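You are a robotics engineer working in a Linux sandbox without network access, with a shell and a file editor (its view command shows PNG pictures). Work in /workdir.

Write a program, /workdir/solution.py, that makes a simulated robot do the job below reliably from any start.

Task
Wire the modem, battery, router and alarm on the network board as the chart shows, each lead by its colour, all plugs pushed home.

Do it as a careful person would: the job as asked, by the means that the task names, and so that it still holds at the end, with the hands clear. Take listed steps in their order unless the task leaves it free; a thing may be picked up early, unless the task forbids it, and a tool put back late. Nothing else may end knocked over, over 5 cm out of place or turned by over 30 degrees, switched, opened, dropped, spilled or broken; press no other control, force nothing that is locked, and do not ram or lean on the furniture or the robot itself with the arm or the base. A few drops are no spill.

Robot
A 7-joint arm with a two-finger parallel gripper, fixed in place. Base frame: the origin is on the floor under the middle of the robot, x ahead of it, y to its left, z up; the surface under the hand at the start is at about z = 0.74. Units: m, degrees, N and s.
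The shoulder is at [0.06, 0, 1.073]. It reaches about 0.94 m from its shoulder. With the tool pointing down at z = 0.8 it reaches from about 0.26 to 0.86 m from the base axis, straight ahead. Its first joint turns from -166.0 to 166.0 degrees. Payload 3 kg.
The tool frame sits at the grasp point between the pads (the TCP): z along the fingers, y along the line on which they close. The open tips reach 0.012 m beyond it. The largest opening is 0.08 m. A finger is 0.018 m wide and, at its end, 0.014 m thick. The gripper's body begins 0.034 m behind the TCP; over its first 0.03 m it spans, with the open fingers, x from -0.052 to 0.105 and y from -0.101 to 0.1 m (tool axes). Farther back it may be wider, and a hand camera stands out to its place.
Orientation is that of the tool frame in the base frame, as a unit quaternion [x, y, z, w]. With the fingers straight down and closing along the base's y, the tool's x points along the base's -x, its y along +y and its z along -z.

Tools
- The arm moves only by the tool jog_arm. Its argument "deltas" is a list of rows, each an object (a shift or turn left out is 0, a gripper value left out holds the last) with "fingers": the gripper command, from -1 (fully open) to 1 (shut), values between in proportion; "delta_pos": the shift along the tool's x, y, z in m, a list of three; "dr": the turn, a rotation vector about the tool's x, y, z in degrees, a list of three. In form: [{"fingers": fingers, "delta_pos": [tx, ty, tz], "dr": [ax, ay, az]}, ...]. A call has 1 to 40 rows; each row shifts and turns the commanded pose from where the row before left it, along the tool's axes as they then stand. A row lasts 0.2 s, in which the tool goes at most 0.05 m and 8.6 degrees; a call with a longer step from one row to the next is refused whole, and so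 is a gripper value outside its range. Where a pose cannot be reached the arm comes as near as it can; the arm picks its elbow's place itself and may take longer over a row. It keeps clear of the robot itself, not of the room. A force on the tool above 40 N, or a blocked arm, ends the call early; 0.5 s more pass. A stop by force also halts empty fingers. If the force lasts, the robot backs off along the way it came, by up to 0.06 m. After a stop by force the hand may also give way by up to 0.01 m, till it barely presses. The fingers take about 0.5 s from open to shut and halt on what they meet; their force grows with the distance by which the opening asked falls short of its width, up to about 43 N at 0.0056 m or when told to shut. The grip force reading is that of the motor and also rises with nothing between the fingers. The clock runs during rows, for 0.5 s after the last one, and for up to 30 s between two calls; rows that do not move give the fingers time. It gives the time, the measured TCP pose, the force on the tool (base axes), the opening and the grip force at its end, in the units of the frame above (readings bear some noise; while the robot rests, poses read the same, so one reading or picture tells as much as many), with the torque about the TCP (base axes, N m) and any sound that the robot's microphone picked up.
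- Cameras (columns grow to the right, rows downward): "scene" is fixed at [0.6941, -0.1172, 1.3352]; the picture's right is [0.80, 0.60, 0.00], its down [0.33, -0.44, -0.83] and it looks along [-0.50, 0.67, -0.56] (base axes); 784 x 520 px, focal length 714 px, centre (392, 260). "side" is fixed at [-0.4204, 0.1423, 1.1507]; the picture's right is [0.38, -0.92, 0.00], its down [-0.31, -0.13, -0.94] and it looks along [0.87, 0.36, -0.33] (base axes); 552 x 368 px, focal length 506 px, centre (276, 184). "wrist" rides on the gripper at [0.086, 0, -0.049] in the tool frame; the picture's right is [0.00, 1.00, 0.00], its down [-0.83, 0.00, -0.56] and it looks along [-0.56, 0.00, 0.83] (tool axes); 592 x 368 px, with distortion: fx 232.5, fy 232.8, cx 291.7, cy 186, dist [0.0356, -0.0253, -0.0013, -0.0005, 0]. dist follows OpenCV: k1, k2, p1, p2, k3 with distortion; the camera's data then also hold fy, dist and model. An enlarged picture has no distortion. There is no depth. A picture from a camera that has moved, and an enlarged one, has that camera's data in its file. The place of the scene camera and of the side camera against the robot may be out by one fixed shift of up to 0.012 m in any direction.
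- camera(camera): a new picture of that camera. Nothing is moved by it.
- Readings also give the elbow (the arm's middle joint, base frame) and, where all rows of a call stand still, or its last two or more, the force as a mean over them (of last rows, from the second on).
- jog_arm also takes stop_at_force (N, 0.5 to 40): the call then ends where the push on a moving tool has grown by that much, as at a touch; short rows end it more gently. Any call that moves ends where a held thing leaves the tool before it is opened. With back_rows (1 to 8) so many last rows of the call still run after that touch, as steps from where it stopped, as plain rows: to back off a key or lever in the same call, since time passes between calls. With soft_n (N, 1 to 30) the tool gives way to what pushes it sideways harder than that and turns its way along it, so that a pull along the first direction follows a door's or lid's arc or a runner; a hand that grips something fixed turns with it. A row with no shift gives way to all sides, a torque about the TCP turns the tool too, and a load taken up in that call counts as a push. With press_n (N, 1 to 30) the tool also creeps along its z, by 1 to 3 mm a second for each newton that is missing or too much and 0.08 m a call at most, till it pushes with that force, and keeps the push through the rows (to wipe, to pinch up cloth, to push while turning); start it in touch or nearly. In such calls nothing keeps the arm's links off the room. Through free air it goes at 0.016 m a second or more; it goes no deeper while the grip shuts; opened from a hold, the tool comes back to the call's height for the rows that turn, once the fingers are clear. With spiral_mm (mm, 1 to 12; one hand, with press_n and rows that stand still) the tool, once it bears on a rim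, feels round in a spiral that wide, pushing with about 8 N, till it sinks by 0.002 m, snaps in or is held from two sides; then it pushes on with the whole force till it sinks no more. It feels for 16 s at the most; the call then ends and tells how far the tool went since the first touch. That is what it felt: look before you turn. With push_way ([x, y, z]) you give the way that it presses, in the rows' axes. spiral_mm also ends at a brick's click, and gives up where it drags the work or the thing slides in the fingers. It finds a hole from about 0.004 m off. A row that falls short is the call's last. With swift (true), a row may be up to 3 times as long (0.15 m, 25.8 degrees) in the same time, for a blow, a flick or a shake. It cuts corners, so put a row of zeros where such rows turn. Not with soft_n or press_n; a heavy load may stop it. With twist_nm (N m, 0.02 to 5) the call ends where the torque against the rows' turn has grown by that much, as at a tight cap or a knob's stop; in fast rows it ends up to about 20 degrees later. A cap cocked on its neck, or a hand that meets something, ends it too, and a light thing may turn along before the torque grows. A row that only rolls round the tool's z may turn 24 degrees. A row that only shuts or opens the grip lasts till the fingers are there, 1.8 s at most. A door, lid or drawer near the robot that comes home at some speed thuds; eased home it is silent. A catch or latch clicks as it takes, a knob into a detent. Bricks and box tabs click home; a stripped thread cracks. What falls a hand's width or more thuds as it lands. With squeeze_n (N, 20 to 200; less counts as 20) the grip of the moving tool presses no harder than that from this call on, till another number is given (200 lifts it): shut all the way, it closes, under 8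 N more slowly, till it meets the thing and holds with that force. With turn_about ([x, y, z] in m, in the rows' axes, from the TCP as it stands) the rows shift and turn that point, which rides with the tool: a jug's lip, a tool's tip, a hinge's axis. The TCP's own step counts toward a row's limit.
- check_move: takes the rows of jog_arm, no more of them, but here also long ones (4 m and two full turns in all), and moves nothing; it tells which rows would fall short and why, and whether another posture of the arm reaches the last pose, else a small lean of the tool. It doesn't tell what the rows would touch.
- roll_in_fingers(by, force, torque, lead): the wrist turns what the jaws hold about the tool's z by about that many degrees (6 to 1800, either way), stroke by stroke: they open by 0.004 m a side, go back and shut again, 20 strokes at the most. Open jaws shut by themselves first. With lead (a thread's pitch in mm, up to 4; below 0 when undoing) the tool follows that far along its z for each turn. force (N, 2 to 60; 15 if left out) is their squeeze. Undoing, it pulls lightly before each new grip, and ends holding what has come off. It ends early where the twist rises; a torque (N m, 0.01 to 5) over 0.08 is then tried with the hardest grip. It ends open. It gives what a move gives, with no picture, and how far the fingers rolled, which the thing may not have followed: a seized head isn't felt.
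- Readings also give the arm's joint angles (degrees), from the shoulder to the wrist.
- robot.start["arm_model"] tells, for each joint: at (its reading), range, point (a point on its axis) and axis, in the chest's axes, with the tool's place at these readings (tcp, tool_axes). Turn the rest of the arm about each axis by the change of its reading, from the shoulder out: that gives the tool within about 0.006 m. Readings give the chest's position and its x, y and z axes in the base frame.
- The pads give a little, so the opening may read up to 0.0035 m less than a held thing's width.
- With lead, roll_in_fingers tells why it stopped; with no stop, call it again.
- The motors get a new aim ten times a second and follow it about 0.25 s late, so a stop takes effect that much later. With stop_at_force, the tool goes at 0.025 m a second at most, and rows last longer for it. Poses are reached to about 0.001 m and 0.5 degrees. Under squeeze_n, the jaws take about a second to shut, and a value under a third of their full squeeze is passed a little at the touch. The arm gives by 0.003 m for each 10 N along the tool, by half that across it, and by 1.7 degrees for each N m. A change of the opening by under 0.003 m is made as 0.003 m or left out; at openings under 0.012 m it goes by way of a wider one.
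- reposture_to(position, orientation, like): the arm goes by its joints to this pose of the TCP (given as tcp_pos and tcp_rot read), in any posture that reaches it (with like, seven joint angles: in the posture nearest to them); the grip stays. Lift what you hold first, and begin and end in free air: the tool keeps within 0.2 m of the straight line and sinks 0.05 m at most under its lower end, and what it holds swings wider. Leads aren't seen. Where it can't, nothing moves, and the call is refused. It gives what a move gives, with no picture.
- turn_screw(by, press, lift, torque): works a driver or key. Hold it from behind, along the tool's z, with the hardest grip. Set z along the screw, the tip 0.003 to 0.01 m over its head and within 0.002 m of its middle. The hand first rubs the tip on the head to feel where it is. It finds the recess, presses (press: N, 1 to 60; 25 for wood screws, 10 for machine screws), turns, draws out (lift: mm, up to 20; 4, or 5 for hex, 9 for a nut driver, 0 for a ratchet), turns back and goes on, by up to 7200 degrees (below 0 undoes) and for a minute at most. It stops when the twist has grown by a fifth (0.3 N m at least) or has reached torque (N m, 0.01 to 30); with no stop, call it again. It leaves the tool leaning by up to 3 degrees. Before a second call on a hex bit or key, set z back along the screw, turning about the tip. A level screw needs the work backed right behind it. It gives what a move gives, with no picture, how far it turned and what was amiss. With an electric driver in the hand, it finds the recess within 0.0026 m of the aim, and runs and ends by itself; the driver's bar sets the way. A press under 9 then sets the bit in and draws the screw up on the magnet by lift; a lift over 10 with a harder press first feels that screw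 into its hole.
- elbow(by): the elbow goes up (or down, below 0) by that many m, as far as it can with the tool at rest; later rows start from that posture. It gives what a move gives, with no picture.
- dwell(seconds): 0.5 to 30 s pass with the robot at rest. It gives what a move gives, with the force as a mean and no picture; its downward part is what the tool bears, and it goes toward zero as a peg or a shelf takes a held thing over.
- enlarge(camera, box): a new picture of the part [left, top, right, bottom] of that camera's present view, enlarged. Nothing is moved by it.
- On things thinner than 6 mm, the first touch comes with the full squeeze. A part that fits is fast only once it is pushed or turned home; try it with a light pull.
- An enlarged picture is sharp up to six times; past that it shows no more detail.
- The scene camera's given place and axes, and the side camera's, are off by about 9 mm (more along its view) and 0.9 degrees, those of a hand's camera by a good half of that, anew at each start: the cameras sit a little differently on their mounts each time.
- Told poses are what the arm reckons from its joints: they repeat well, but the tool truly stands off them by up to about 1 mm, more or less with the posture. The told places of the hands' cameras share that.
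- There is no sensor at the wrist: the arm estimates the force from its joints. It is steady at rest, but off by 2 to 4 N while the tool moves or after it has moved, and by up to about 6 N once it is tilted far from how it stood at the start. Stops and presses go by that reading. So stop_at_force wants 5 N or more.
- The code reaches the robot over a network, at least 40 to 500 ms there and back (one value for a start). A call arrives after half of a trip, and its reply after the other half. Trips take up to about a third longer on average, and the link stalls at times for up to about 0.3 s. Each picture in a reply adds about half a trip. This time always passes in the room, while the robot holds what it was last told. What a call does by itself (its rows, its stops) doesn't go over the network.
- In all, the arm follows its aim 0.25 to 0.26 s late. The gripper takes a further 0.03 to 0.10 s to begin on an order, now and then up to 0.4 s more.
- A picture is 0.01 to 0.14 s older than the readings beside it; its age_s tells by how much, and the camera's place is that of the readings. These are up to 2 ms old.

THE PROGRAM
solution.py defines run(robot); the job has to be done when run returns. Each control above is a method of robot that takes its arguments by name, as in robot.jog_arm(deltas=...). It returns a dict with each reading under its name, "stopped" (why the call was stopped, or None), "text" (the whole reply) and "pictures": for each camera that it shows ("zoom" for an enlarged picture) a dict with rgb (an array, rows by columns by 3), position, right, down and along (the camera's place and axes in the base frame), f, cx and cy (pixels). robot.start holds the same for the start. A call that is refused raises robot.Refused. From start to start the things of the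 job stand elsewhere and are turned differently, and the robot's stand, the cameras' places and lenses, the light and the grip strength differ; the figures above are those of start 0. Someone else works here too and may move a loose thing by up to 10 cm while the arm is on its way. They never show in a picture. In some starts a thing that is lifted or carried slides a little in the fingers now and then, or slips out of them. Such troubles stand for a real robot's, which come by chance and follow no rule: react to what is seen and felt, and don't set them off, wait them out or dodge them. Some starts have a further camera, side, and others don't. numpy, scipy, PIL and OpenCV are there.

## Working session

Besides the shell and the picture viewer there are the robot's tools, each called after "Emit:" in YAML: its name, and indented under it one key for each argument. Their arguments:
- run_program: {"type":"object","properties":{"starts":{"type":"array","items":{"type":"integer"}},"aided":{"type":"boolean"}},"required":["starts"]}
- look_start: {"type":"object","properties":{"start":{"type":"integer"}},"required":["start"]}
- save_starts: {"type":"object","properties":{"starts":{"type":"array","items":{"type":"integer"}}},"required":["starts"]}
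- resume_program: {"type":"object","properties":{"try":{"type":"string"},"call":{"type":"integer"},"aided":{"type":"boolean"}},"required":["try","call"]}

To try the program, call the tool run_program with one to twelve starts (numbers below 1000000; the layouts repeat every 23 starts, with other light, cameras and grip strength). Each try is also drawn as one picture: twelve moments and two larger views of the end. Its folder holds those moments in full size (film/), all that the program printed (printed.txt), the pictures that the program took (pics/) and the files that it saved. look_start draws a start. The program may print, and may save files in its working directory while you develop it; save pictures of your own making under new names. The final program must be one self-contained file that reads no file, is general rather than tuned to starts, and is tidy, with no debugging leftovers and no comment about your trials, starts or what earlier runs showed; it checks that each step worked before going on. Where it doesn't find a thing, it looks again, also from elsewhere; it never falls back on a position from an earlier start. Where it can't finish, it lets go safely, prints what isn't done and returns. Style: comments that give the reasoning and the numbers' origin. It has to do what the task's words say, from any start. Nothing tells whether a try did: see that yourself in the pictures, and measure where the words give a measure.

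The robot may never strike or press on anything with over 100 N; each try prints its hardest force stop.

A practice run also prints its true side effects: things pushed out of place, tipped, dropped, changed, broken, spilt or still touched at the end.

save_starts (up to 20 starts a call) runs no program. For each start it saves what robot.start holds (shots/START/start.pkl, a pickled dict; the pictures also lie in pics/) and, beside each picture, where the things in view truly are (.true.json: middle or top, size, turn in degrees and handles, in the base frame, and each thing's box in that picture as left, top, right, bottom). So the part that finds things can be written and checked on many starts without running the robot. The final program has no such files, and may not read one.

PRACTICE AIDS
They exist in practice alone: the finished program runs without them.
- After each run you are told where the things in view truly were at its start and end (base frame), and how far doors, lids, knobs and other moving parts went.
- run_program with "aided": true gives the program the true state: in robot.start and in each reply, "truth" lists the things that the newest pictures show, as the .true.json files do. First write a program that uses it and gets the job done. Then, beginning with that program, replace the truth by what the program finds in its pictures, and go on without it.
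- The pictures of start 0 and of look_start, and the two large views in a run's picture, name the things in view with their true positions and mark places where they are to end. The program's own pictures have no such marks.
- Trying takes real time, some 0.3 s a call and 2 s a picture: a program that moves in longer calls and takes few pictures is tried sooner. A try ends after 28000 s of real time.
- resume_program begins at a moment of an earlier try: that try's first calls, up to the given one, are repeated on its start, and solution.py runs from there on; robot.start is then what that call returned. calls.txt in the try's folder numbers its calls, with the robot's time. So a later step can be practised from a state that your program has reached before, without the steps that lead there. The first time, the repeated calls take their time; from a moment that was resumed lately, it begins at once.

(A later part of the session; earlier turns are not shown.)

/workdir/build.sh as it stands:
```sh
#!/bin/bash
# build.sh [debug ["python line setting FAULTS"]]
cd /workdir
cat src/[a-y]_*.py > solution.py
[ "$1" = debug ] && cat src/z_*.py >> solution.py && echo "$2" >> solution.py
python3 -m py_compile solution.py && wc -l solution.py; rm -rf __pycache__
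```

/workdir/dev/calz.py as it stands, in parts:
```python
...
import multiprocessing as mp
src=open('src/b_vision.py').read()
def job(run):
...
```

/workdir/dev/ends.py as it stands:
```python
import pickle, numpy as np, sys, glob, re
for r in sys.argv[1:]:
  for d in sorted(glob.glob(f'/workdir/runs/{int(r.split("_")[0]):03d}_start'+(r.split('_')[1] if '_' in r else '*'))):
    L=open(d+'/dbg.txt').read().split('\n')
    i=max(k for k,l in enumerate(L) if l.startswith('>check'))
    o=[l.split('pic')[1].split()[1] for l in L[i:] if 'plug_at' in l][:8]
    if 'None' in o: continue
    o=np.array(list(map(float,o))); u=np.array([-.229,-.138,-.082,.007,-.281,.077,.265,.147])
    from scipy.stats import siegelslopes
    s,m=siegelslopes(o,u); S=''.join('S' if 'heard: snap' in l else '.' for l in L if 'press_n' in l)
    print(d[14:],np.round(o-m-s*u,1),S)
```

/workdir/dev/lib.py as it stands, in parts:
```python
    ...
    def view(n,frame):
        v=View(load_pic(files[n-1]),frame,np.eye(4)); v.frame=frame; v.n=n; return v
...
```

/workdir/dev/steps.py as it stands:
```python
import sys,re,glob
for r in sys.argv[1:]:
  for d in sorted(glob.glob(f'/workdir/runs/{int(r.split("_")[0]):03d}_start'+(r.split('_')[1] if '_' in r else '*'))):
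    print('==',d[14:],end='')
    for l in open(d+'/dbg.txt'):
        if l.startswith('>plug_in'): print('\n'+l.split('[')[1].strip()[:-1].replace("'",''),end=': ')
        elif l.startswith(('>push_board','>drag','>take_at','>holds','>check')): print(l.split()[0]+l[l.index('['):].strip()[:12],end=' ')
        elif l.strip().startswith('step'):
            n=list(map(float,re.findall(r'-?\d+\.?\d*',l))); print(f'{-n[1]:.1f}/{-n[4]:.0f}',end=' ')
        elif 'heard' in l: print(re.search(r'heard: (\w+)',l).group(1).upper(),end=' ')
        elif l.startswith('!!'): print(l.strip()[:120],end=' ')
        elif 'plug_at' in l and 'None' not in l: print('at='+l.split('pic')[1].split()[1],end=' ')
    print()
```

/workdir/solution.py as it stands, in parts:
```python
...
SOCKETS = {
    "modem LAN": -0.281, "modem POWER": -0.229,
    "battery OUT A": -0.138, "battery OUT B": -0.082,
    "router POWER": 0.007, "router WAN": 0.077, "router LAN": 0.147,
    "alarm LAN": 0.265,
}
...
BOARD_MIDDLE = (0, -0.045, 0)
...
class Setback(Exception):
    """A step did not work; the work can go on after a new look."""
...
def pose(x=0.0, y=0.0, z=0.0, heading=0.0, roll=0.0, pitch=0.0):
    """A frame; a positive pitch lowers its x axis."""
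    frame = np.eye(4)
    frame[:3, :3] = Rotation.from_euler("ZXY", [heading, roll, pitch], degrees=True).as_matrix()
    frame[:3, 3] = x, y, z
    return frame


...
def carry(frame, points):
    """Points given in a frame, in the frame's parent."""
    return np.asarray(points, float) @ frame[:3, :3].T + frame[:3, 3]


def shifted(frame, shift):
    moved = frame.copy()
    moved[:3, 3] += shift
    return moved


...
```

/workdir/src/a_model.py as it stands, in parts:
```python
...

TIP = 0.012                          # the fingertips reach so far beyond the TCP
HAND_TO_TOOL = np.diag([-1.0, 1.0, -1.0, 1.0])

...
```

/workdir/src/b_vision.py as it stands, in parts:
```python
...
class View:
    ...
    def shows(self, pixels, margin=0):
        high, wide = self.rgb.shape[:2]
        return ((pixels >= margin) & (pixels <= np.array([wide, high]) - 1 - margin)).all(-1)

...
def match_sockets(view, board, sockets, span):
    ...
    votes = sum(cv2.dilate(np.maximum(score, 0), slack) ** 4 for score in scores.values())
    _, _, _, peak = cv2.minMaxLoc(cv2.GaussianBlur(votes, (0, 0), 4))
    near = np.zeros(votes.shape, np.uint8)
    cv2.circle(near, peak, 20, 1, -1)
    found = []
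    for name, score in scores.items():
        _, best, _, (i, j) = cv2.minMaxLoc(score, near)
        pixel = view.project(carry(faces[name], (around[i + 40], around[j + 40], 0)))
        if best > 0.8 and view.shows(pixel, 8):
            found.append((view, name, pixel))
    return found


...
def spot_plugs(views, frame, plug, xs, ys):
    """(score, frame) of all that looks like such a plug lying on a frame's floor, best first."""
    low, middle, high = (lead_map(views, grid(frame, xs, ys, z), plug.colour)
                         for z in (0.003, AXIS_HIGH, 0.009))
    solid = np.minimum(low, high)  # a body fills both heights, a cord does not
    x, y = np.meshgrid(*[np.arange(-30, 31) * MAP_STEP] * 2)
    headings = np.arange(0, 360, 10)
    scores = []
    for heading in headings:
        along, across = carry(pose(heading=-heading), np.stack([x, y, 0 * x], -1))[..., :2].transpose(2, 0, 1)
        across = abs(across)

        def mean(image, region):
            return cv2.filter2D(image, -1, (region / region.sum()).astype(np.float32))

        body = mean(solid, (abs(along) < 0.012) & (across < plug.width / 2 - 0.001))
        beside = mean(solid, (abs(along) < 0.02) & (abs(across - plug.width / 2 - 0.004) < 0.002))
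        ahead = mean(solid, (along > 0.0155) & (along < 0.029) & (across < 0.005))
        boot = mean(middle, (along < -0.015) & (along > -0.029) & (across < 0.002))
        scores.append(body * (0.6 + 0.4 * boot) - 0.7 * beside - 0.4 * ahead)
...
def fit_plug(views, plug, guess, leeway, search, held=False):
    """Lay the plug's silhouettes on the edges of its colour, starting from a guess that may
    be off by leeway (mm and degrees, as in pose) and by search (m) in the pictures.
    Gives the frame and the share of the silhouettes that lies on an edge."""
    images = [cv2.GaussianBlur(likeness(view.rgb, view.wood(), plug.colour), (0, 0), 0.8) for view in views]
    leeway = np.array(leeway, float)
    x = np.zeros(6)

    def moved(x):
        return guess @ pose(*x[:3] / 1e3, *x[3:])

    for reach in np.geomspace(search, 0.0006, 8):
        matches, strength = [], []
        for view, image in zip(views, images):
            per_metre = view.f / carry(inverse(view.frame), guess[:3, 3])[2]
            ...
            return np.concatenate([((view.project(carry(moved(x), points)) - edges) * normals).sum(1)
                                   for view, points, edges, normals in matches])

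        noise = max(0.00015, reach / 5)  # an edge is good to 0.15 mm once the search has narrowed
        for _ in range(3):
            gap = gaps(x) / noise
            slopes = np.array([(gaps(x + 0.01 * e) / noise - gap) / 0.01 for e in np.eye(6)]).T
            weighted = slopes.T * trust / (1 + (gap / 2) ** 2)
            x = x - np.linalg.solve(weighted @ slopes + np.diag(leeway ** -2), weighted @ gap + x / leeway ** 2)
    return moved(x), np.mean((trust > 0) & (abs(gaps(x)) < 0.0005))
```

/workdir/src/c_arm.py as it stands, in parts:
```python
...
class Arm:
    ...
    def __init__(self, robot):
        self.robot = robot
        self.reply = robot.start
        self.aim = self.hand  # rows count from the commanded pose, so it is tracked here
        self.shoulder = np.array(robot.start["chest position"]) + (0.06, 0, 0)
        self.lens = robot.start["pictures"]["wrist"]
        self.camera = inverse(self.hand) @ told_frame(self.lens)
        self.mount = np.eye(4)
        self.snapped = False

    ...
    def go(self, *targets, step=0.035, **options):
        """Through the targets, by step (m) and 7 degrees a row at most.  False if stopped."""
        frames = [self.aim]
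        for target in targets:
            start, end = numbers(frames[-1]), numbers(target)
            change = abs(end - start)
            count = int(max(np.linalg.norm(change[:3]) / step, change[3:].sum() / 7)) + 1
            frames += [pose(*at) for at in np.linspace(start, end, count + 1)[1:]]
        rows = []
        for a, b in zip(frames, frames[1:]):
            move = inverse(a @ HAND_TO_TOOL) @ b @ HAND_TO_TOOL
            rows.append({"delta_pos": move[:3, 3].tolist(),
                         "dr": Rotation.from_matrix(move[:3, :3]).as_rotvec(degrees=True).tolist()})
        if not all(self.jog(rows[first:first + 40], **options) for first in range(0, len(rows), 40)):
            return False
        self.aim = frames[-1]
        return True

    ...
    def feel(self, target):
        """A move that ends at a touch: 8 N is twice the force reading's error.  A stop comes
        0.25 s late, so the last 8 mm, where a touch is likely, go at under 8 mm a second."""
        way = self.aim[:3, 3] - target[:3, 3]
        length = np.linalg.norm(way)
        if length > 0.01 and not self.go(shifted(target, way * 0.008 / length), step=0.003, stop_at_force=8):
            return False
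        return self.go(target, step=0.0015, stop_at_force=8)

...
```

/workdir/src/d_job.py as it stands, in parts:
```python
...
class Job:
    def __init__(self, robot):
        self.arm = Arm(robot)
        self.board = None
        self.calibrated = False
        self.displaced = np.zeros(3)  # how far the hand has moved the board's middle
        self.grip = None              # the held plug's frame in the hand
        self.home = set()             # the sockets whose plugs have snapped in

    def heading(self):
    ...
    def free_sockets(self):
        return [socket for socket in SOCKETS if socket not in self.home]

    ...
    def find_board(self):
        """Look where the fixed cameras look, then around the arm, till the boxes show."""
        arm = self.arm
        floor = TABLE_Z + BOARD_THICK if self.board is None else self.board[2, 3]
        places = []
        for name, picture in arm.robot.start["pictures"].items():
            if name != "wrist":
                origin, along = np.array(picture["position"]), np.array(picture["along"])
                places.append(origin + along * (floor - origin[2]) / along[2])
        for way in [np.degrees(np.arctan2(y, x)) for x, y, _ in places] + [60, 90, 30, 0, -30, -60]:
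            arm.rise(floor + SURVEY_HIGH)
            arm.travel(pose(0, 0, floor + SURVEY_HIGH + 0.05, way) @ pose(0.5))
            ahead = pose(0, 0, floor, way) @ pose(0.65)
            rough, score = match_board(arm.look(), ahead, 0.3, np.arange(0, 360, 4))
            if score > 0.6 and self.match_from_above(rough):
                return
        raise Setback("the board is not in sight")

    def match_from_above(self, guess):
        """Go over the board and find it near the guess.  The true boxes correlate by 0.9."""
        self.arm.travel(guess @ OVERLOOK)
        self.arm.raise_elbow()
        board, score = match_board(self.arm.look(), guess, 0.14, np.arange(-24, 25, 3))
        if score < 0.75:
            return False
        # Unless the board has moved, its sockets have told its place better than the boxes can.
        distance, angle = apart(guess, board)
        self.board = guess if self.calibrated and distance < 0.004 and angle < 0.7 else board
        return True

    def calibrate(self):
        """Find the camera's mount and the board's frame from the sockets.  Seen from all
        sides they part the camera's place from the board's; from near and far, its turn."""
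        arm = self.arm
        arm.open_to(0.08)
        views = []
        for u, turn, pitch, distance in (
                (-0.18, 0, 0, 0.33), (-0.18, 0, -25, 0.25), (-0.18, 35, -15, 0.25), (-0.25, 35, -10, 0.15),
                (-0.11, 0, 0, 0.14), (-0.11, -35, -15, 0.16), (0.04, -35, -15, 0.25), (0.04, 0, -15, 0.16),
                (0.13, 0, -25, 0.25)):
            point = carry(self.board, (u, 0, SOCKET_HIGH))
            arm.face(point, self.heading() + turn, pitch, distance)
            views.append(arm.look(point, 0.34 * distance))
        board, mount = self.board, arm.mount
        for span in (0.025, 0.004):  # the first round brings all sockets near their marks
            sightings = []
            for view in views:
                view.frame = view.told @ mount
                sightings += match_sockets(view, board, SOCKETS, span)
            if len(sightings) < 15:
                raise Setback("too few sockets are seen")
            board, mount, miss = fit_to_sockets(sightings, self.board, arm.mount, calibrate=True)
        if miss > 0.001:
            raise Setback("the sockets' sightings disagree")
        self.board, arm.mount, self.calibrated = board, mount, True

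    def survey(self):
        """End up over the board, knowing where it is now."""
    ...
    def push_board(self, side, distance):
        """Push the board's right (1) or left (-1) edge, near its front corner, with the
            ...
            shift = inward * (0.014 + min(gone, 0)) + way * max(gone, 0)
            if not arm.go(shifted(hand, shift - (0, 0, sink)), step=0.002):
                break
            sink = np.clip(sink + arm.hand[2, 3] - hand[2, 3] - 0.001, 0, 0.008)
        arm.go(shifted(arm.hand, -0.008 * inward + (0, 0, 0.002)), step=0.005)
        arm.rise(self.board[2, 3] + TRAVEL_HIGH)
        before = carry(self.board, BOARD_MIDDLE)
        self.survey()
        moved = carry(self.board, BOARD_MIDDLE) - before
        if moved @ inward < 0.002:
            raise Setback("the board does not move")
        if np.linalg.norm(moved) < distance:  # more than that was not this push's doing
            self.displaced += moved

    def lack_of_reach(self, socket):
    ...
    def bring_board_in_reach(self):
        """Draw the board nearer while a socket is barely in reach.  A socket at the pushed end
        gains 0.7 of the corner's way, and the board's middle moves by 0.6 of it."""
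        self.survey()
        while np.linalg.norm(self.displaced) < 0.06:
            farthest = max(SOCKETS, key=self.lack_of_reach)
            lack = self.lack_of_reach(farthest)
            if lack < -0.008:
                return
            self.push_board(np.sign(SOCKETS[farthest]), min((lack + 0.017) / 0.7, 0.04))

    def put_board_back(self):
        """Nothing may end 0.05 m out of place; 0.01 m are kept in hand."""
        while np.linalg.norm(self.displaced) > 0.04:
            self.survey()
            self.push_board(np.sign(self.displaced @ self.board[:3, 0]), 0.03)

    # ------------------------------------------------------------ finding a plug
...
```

Emit:
run_program:
  starts: [77,54,55,74,80]
  aided: true

```text
start 77: the program ran to its end; ended at 489 s after 352 calls; force stops 0; side effects: none; picture: runs/023_start77/film.png
truly, at the start (base frame, m): red lead middle [0.343, 0.588, 0.754]; red network plug middle [0.08, 0.573, 0.758], turned 93.0 degrees; red network plug middle [0.606, 0.602, 0.758], turned -87.0 degrees; black lead middle [0.266, 0.535, 0.754]; black power plug middle [0.129, 0.528, 0.758], turned 93.0 degrees; black power plug middle [0.402, 0.543, 0.758], turned -87.0 degrees; blue lead middle [0.408, 0.495, 0.755]; blue network plug middle [0.22, 0.485, 0.758], turned 93.0 degrees; blue network plug middle [0.596, 0.506, 0.758], turned -87.0 degrees; white lead middle [0.331, 0.443, 0.754]; white power plug middle [0.184, 0.435, 0.758], turned 93.0 degrees; white power plug middle [0.477, 0.451, 0.758], turned -87.0 degrees; network board middle [0.343, 0.583, 0.766], turned 3.0 degrees
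truly, at the end (base frame, m): red lead middle [0.232, 0.51, 0.759]; red network plug middle [0.051, 0.609, 0.773], turned 2.0 degrees; red network plug middle [0.409, 0.62, 0.773], turned 2.0 degrees; black lead middle [0.157, 0.537, 0.766]; black power plug middle [0.103, 0.609, 0.773], turned 1.0 degrees; black power plug middle [0.194, 0.612, 0.773], turned 2.0 degrees; blue lead middle [0.534, 0.524, 0.762]; blue network plug middle [0.479, 0.622, 0.773], turned 2.0 degrees; blue network plug middle [0.597, 0.626, 0.773], turned 2.0 degrees; white lead middle [0.303, 0.536, 0.762]; white power plug middle [0.249, 0.613, 0.773], turned 1.0 degrees; white power plug middle [0.339, 0.616, 0.773], turned 3.0 degrees; network board middle [0.333, 0.584, 0.766], turned 2.0 degrees
All eight plugs are home.

start 54: the program ran to its end; ended at 559 s after 360 calls; force stops 0; side effects: none; picture: runs/023_start54/film.png
truly, at the start (base frame, m): red lead middle [0.343, 0.588, 0.754]; red network plug middle [0.08, 0.573, 0.758], turned 93.0 degrees; red network plug middle [0.606, 0.602, 0.758], turned -87.0 degrees; black lead middle [0.266, 0.535, 0.754]; black power plug middle [0.129, 0.528, 0.758], turned 93.0 degrees; black power plug middle [0.402, 0.543, 0.758], turned -87.0 degrees; blue lead middle [0.408, 0.495, 0.755]; blue network plug middle [0.22, 0.485, 0.758], turned 93.0 degrees; blue network plug middle [0.596, 0.505, 0.758], turned -87.0 degrees; white lead middle [0.331, 0.443, 0.754]; white power plug middle [0.184, 0.435, 0.758], turned 93.0 degrees; white power plug middle [0.477, 0.451, 0.758], turned -87.0 degrees
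truly, at the end (base frame, m): red lead middle [0.235, 0.512, 0.759]; red network plug middle [0.054, 0.61, 0.773], turned 3.0 degrees; red network plug middle [0.412, 0.624, 0.773], turned 2.0 degrees; black lead middle [0.161, 0.539, 0.765]; black power plug middle [0.106, 0.61, 0.773], turned 2.0 degrees; black power plug middle [0.197, 0.614, 0.773], turned 3.0 degrees; blue lead middle [0.537, 0.53, 0.763]; blue network plug middle [0.482, 0.627, 0.774], turned 2.0 degrees; blue network plug middle [0.6, 0.632, 0.773], turned 2.0 degrees; white lead middle [0.307, 0.539, 0.762]; white power plug middle [0.253, 0.616, 0.773], turned 2.0 degrees; white power plug middle [0.342, 0.62, 0.773], turned 2.0 degrees; network board middle [0.336, 0.588, 0.766], turned 2.0 degrees
All eight plugs are home.

start 55: the program ran to its end; ended at 495 s after 369 calls; force stops 0; side effects: none; picture: runs/023_start55/film.png
truly, at the start (base frame, m): red lead middle [0.435, 0.543, 0.754]; red network plug middle [0.172, 0.546, 0.758], turned 89.0 degrees; red network plug middle [0.699, 0.54, 0.758], turned -91.0 degrees; black lead middle [0.355, 0.496, 0.754]; black power plug middle [0.218, 0.497, 0.758], turned 89.0 degrees; black power plug middle [0.492, 0.494, 0.758], turned -91.0 degrees; blue lead middle [0.494, 0.446, 0.755]; blue network plug middle [0.306, 0.448, 0.758], turned 89.0 degrees; blue network plug middle [0.683, 0.444, 0.758], turned -91.0 degrees; white lead middle [0.414, 0.399, 0.754]; white power plug middle [0.267, 0.401, 0.758], turned 89.0 degrees; white power plug middle [0.561, 0.397, 0.758], turned -91.0 degrees
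truly, at the end (base frame, m): red lead middle [0.297, 0.477, 0.759]; red network plug middle [0.129, 0.595, 0.773], turned -4.0 degrees; red network plug middle [0.486, 0.567, 0.773], turned -5.0 degrees; black lead middle [0.226, 0.511, 0.766]; black power plug middle [0.18, 0.589, 0.773], turned -5.0 degrees; black power plug middle [0.271, 0.582, 0.773], turned -4.0 degrees; blue lead middle [0.599, 0.458, 0.762]; blue network plug middle [0.556, 0.561, 0.773], turned -5.0 degrees; blue network plug middle [0.673, 0.552, 0.773], turned -4.0 degrees; white lead middle [0.372, 0.495, 0.762]; white power plug middle [0.327, 0.578, 0.773], turned -5.0 degrees; white power plug middle [0.416, 0.57, 0.773], turned -4.0 degrees; network board middle [0.406, 0.539, 0.766], turned -5.0 degrees
All eight plugs are home.

start 74: the program ran to its end; ended at 658 s after 375 calls; force stops 0; side effects: none; picture: runs/023_start74/film.png
truly, at the start (base frame, m): red lead middle [0.348, 0.642, 0.754]; red network plug middle [0.085, 0.639, 0.758], turned 91.0 degrees; red network plug middle [0.612, 0.645, 0.758], turned -89.0 degrees; black lead middle [0.269, 0.593, 0.754]; black power plug middle [0.132, 0.591, 0.758], turned 91.0 degrees; black power plug middle [0.406, 0.594, 0.758], turned -89.0 degrees; blue lead middle [0.409, 0.547, 0.755]; blue network plug middle [0.221, 0.544, 0.758], turned 91.0 degrees; blue network plug middle [0.598, 0.548, 0.758], turned -89.0 degrees; white lead middle [0.33, 0.498, 0.754]; white power plug middle [0.183, 0.496, 0.758], turned 91.0 degrees; white power plug middle [0.477, 0.499, 0.758], turned -89.0 degrees; network board middle [0.348, 0.637, 0.766], turned 1.0 degrees
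truly, at the end (base frame, m): red lead middle [0.203, 0.572, 0.759]; red network plug middle [0.034, 0.69, 0.773], turned -4.0 degrees; red network plug middle [0.392, 0.665, 0.773], turned -4.0 degrees; black lead middle [0.132, 0.607, 0.766]; black power plug middle [0.086, 0.685, 0.773], turned -5.0 degrees; black power plug middle [0.177, 0.678, 0.773], turned -4.0 degrees; blue lead middle [0.505, 0.556, 0.762]; blue network plug middle [0.461, 0.66, 0.773], turned -4.0 degrees; blue network plug middle [0.579, 0.651, 0.773], turned -4.0 degrees; white lead middle [0.278, 0.592, 0.763]; white power plug middle [0.232, 0.674, 0.773], turned -5.0 degrees; white power plug middle [0.322, 0.668, 0.773], turned -4.0 degrees; network board middle [0.312, 0.637, 0.766], turned -4.0 degrees
All eight plugs are home.

start 80: the program ran to its end; ended at 482 s after 365 calls; force stops 0; side effects: none; picture: runs/023_start80/film.png
truly, at the start (base frame, m): red lead middle [0.325, 0.561, 0.754]; red network plug middle [0.062, 0.561, 0.758], turned 90.0 degrees; red network plug middle [0.589, 0.561, 0.758], turned -90.0 degrees; black lead middle [0.245, 0.513, 0.754]; black power plug middle [0.109, 0.513, 0.758], turned 90.0 degrees; black power plug middle [0.382, 0.513, 0.758], turned -90.0 degrees; blue lead middle [0.385, 0.465, 0.755]; blue network plug middle [0.197, 0.465, 0.758], turned 90.0 degrees; blue network plug middle [0.574, 0.465, 0.758], turned -90.0 degrees; white lead middle [0.305, 0.417, 0.754]; white power plug middle [0.159, 0.417, 0.758], turned 90.0 degrees; white power plug middle [0.452, 0.417, 0.758], turned -90.0 degrees
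truly, at the end (base frame, m): red lead middle [0.223, 0.485, 0.759]; red network plug middle [0.045, 0.591, 0.773], turned 1.0 degrees; red network plug middle [0.402, 0.591, 0.773], turned 0.0 degrees; black lead middle [0.148, 0.515, 0.765]; black power plug middle [0.096, 0.589, 0.773], turned -1.0 degrees; black power plug middle [0.187, 0.589, 0.773], turned 0.0 degrees; blue lead middle [0.524, 0.491, 0.762]; blue network plug middle [0.473, 0.591, 0.773], turned 0.0 degrees; blue network plug middle [0.591, 0.591, 0.773], turned 0.0 degrees; white lead middle [0.295, 0.51, 0.763]; white power plug middle [0.243, 0.589, 0.773], turned -1.0 degrees; white power plug middle [0.333, 0.589, 0.773], turned 1.0 degrees; network board middle [0.325, 0.557, 0.766], turned 0.0 degrees
Setback: the blue plug has not snapped into router LAN.
All eight plugs are home.
```

```bash
cd /workdir && python3 dev/ends.py 23; python3 dev/steps.py 23_80 | tail -3 | cut -c1-300; grep -A34 "plug_in.*router LAN" runs/023_start80/dbg.txt | cut -c1-260 | sed -n '8,26p'
```

```text
023_start54 [-0.   0.   0.  -0.  -0.3  0.   0.  -0.3] ........
023_start55 [-0.   0.1  0.   0.  -0.3 -0.1  0.  -0.4] ........
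023_start74 [ 0.1 -0.2  0.1  0.1 -0.5 -0.1  0.1 -0.1] ........
023_start77 [ 0.   0.   0.   0.2 -0.6  0.   0.2 -0.1] ........
023_start80 [-0.  -0.1  0.3  0.3 -0.1  0.1  0.  -0.1] ......S.
blue, alarm LAN: SNAP 0.2/5 0.2/5 -0.1/8 -0.9/8 -1.2/9 -1.3/13 -1.3/15 -1.3/1 
blue, router LAN: 4.1/6 4.1/7 4.1/10 4.1/12 4.0/16 4.0/18 3.9/21 3.9/22 3.7/2 !! Setback ('the blue plug has not snapped into router LAN',) call#329 pic 85 
blue, router LAN: at=3.4 >take_at_socket['blue', 'ro 3.4/3 3.5/7 3.5/7 3.4/10 3.3/12 0.7/10 SNAP -0.8/9 -1.1/11 -1.1/14 -1.2/18 -1.2/3 >check[] at=-1.5 at=-1.4 at=-1.0 at=-0.9 at=-1.6 at=-1.0 at=-0.8 at=-1.1 
   fit pic[81, 82] held=False [289.5 440.  758.6 182.9   0.8  -0.3] d=[ 0.1  0.3  0.3 -0.5 -0.3  0.3] q=0.97 ERR [0.  0.1 0.6] dh -0.1 tilt 90 guessERR [-0.1 -0.2  0.2]
>take call#305 t=411.6 ['blue', 'router LAN']
   sockets pic[83] n=1 [325.9 601.4 751.9   0. ] d=[ 1.1  1.3  0.  -0. ] miss 0.00 ['router LAN']
>enter call#312 t=424.6 ['blue', 'router LAN']
   fit pic[84] held=True [471.7 539.8 781.   90.5   1.1   1.9] d=[0.3 0.4 1.  0.2 1.4 1.9] q=0.90 ERR [ 0.3  0.3 -0. ] dh 0.5 tilt 88 guessERR [ 0.1 -0.2 -1. ]
   fit pic[85] held=True [471.9 559.5 773.3  90.1   1.3   0.1] d=[-0.1  0.2 -0.2  0.1  1.3  0.1] q=0.91 ERR [ 0.   0.1 -0.7] dh 0.1 tilt 90 guessERR [ 0.1 -0.  -0.5]
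   jog#320 {'press_n': 8, 'spiral_mm': 4} tcp_pos: [0.4731, 0.5824, 0.7825] | force: [1.5, -1.5, 0.1] | mean force: [1.57, -8.47, -0.09] | finger_gap: 0.014 | went: [0.0004, 0.0043, 0.0001] | stopped in row 5: it sank and bears again, or is held from two sides
>push_home call#320 t=440.5 ['blue']
      step [147.1  -4.1  -0.6] [-0.7 -5.9  2.5]
      step [147.1  -4.1  -0.6] [-0.2 -7.1  2. ]
      step [147.1  -4.1  -0.6] [ -2.4 -10.    3.5]
      step [147.1  -4.1  -0.5] [ -2.  -11.6   3.5]
      step [147.2  -4.   -0.5] [ -3.7 -15.8   4.9]
      step [147.2  -4.   -0.5] [ -3.3 -17.5   4.9]
      step [147.2  -3.9  -0.4] [ -4.5 -21.    4.5]
      step [147.2  -3.9  -0.4] [ -3.6 -22.4   4.4]
      step [147.1  -3.7  -0.5] [ 1.1 -1.9  0.8]
!! Setback ('the blue plug has not snapped into router LAN',) call#329 pic 85
Setback: the blue plug has not snapped into router LAN.
```

```bash
cd /workdir && python3 - <<'EOF'
p='src/d_job.py'; s=open(p).read()
s=s.replace("farthest = max(SOCKETS, key=self.lack_of_reach)","farthest = max(self.free_sockets(), key=self.lack_of_reach)")
s=s.replace('''        while np.linalg.norm(self.displaced) > 0.04:
            self.survey()
            self.push_board(np.sign(self.displaced @ self.board[:3, 0]), 0.03)
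''','''        while abs(self.displaced) > 0.04:
            self.survey()
            self.push_board(np.sign(self.displaced), 0.03)
''')
s=s.replace("while np.linalg.norm(self.displaced) < 0.06:","while abs(self.displaced) < 0.06:")
s=s.replace('''        moved = carry(self.board, BOARD_MIDDLE) - before
        if moved @ inward < 0.002:
            raise Setback("the board does not move")
        if np.linalg.norm(moved) < distance:  # more than that was not this push's doing
            self.displaced += moved
''','''        moved = (carry(self.board, BOARD_MIDDLE) - before) @ inward
        if moved < 0.002:
            raise Setback("the board does not move")
        self.displaced -= side * min(moved, distance)  # more than that was not this push's doing
''')
s=s.replace('''        self.displaced = np.zeros(3)  # how far the hand has moved the board's middle
        self.grip = None              # the held plug's frame in the hand
        self.home = set()             # the sockets whose plugs have snapped in
''','''        self.displaced = 0.0  # how far the hand has moved the board's middle along the row
        self.grip = None      # the held plug's frame in the hand
        self.home = set()     # the sockets whose plugs have snapped in
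''')
open(p,'w').write(s)
p='src/b_vision.py'; s=open(p).read()
s=s.replace('''        along, across = carry(pose(heading=-heading), np.stack([x, y, 0 * x], -1))[..., :2].transpose(2, 0, 1)
        across = abs(across)
''','''        turned = carry(pose(heading=-heading), np.stack([x, y, 0 * x], -1))
        along, across = turned[..., 0], abs(turned[..., 1])
''')
s=s.replace('''            x = x - np.linalg.solve(weighted @ slopes + np.diag(leeway ** -2), weighted @ gap + x / leeway ** 2)
''','''            x = x - np.linalg.solve(weighted @ slopes + np.diag(prior), weighted @ gap + prior * x)
''')
s=s.replace("    leeway = np.array(leeway, float)\n    x = np.zeros(6)","    prior = np.array(leeway, float) ** -2\n    x = np.zeros(6)")
open(p,'w').write(s)
p='src/c_arm.py'; s=open(p).read()
s=s.replace('''        if length > 0.01 and not self.go(shifted(target, way * 0.008 / length), step=0.003, stop_at_force=8):
            return False
''','''        if length > 0.01:
            near = shifted(target, way * 0.008 / length)
            if not self.go(near, step=0.003, stop_at_force=8):
                return False
''')
open(p,'w').write(s)
EOF
./build.sh; python3 -m pyflakes solution.py 2>&1 | head; awk 'length>108{print FNR": "length}' solution.py; for n in $(grep -oE "^[A-Z_]+(, [A-Z_]+)* =" solution.py | tr -d '=,' ); do echo -n "$n:$(grep -c "\b$n\b" solution.py) "; done; echo; for n in $(grep -oE "def [a-z_]+" solution.py | cut -c5-); do c=$(grep -c "\b$n\b" solution.py); [ $c -lt 2 ] && echo unused $n; done; grep -n -i -E "trial|start [0-9]|runs? |earlier|debug|truth" solution.py
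```

```text
1091 solution.py
python3.13: No module named pyflakes
SOCKETS:13 CHART:3 ORDER:4 NETWORK_LEADS:2 TABLE_Z:2 BOARD_THICK:4 BOARD_U:5 BOARD_FRONT:4 BOARD_MIDDLE:3 BOXES:2 BOX_DEPTH:2 BOX_HIGH:2 SOCKET_HIGH:5 BODY_HALF:8 AXIS_HIGH:8 BOOT:2 TIP:3 HAND_TO_TOOL:4 MAP_STEP:5 TRAVEL_HIGH:6 CARRY_HIGH:2 SURVEY_HIGH:4 OVERLOOK:3 OPEN_V:3 LEANS:7 PLAY:5 AJAR:3 ATTEMPTS:2 ROUNDS:2 
477:        runs from 119 degrees right of the arm to 209 left; 9 are kept in hand."""
530:        """Left to itself the elbow drifts aside, move by move, till the first joint runs out
946:        """A cord may run under a seated plug, so its plug is drawn into the open before it rises."""
```

```bash
cd /workdir && python3 - <<'EOF'
def sub(p, pairs):
    s=open(p).read()
    for a,b in pairs:
        assert s.count(a)==1, a
        s=s.replace(a,b)
    open(p,'w').write(s)
sub('src/a_model.py',[
("TIP = 0.012                          # the fingertips reach so far beyond the TCP\n","TIP = 0.012  # the fingertips reach so far beyond the TCP, by the robot's description\n"),
])
sub('src/b_vision.py',[
("        if best > 0.8 and view.shows(pixel, 8):\n","        if best > 0.8 and view.shows(pixel, 8):  # a half hidden mark would give a false middle\n"),
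('''    """(score, frame) of all that looks like such a plug lying on a frame's floor, best first."""
''','''    """(score, frame) of all that looks like such a plug lying on a frame's floor, best first:
    a body of the lead's colour with a boot behind it, and bare wood beside it and ahead."""
'''),
])
sub('src/c_arm.py',[
('''        self.shoulder = np.array(robot.start["chest position"]) + (0.06, 0, 0)
''','''        self.shoulder = np.array(robot.start["chest position"]) + (0.06, 0, 0)  # as described
'''),
('''        """Through the targets, by step (m) and 7 degrees a row at most.  False if stopped."""
''','''        """Through the targets, by step (m) and 7 degrees a row at most, which is safely under a
        row's limit of 0.05 m and 8.6 degrees.  False if stopped."""
'''),
])
sub('src/d_job.py',[
('''            if score > 0.6 and self.match_from_above(rough):
''','''            if score > 0.6 and self.match_from_above(rough):  # a part of the row is enough here
'''),
('''        """Go over the board and find it near the guess.  The true boxes correlate by 0.9."""
''','''        """Go over the board and find it near the guess; someone may have moved it by 0.1 m.
        The true boxes correlate by 0.9."""
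'''),
('''            if len(sightings) < 15:
''','''            if len(sightings) < 15:  # three readings for each of the ten unknowns
'''),
('''        if miss > 0.001:
''','''        if miss > 0.001:  # five times a sighting's error
'''),
])
EOF
./build.sh; awk 'length>108{print FNR": "length}' solution.py
```

```text
1094 solution.py
```

Emit:
run_program:
  starts: [97,92]

```text
start 97: the program ran to its end; ended at 525 s after 401 calls; force stops 0; side effects: none; picture: runs/024_start97/film.png
truly, at the start (base frame, m): red lead middle [0.349, 0.642, 0.754]; red network plug middle [0.085, 0.639, 0.758], turned 91.0 degrees; red network plug middle [0.612, 0.644, 0.758], turned -89.0 degrees; black lead middle [0.269, 0.593, 0.754]; black power plug middle [0.132, 0.591, 0.758], turned 91.0 degrees; black power plug middle [0.406, 0.594, 0.758], turned -89.0 degrees; blue lead middle [0.41, 0.546, 0.755]; blue network plug middle [0.221, 0.544, 0.758], turned 91.0 degrees; blue network plug middle [0.598, 0.548, 0.758], turned -89.0 degrees; white lead middle [0.33, 0.497, 0.754]; white power plug middle [0.183, 0.496, 0.758], turned 91.0 degrees; white power plug middle [0.477, 0.499, 0.758], turned -89.0 degrees
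truly, at the end (base frame, m): red lead middle [0.204, 0.576, 0.759]; red network plug middle [0.035, 0.693, 0.773], turned -3.0 degrees; red network plug middle [0.392, 0.669, 0.773], turned -4.0 degrees; black lead middle [0.133, 0.61, 0.766]; black power plug middle [0.086, 0.687, 0.773], turned -4.0 degrees; black power plug middle [0.177, 0.681, 0.773], turned -4.0 degrees; blue lead middle [0.504, 0.562, 0.762]; blue network plug middle [0.462, 0.664, 0.773], turned -4.0 degrees; blue network plug middle [0.58, 0.656, 0.773], turned -4.0 degrees; white lead middle [0.279, 0.596, 0.763]; white power plug middle [0.233, 0.678, 0.773], turned -4.0 degrees; white power plug middle [0.322, 0.672, 0.773], turned -3.0 degrees; network board middle [0.313, 0.641, 0.766], turned -4.0 degrees
Setback: the blue plug has not snapped into alarm LAN.
All eight plugs are home.

start 92: the program ran to its end; ended at 422 s after 346 calls; force stops 0; side effects: none; picture: runs/024_start92/film.png
truly, at the start (base frame, m): red lead middle [0.292, 0.502, 0.754]; red network plug middle [0.029, 0.5, 0.758], turned 90.0 degrees; red network plug middle [0.556, 0.504, 0.758], turned -90.0 degrees; black lead middle [0.213, 0.454, 0.754]; black power plug middle [0.076, 0.453, 0.758], turned 90.0 degrees; black power plug middle [0.349, 0.454, 0.758], turned -90.0 degrees; blue lead middle [0.353, 0.406, 0.755]; blue network plug middle [0.165, 0.405, 0.758], turned 90.0 degrees; blue network plug middle [0.542, 0.407, 0.758], turned -90.0 degrees; white lead middle [0.273, 0.358, 0.754]; white power plug middle [0.127, 0.357, 0.758], turned 90.0 degrees; white power plug middle [0.42, 0.359, 0.758], turned -90.0 degrees; network board middle [0.292, 0.497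, 0.766], turned 0.0 degrees
truly, at the end (base frame, m): red lead middle [0.189, 0.425, 0.759]; red network plug middle [0.012, 0.529, 0.773], turned 1.0 degrees; red network plug middle [0.369, 0.532, 0.773], turned 0.0 degrees; black lead middle [0.116, 0.455, 0.766]; black power plug middle [0.063, 0.528, 0.773], turned 0.0 degrees; black power plug middle [0.155, 0.528, 0.773], turned 1.0 degrees; blue lead middle [0.492, 0.433, 0.762]; blue network plug middle [0.439, 0.532, 0.773], turned 0.0 degrees; blue network plug middle [0.557, 0.533, 0.773], turned 0.0 degrees; white lead middle [0.262, 0.45, 0.763]; white power plug middle [0.21, 0.529, 0.773], turned 0.0 degrees; white power plug middle [0.299, 0.529, 0.773], turned 0.0 degrees; network board middle [0.293, 0.498, 0.766], turned 0.0 degrees
All eight plugs are home.
```

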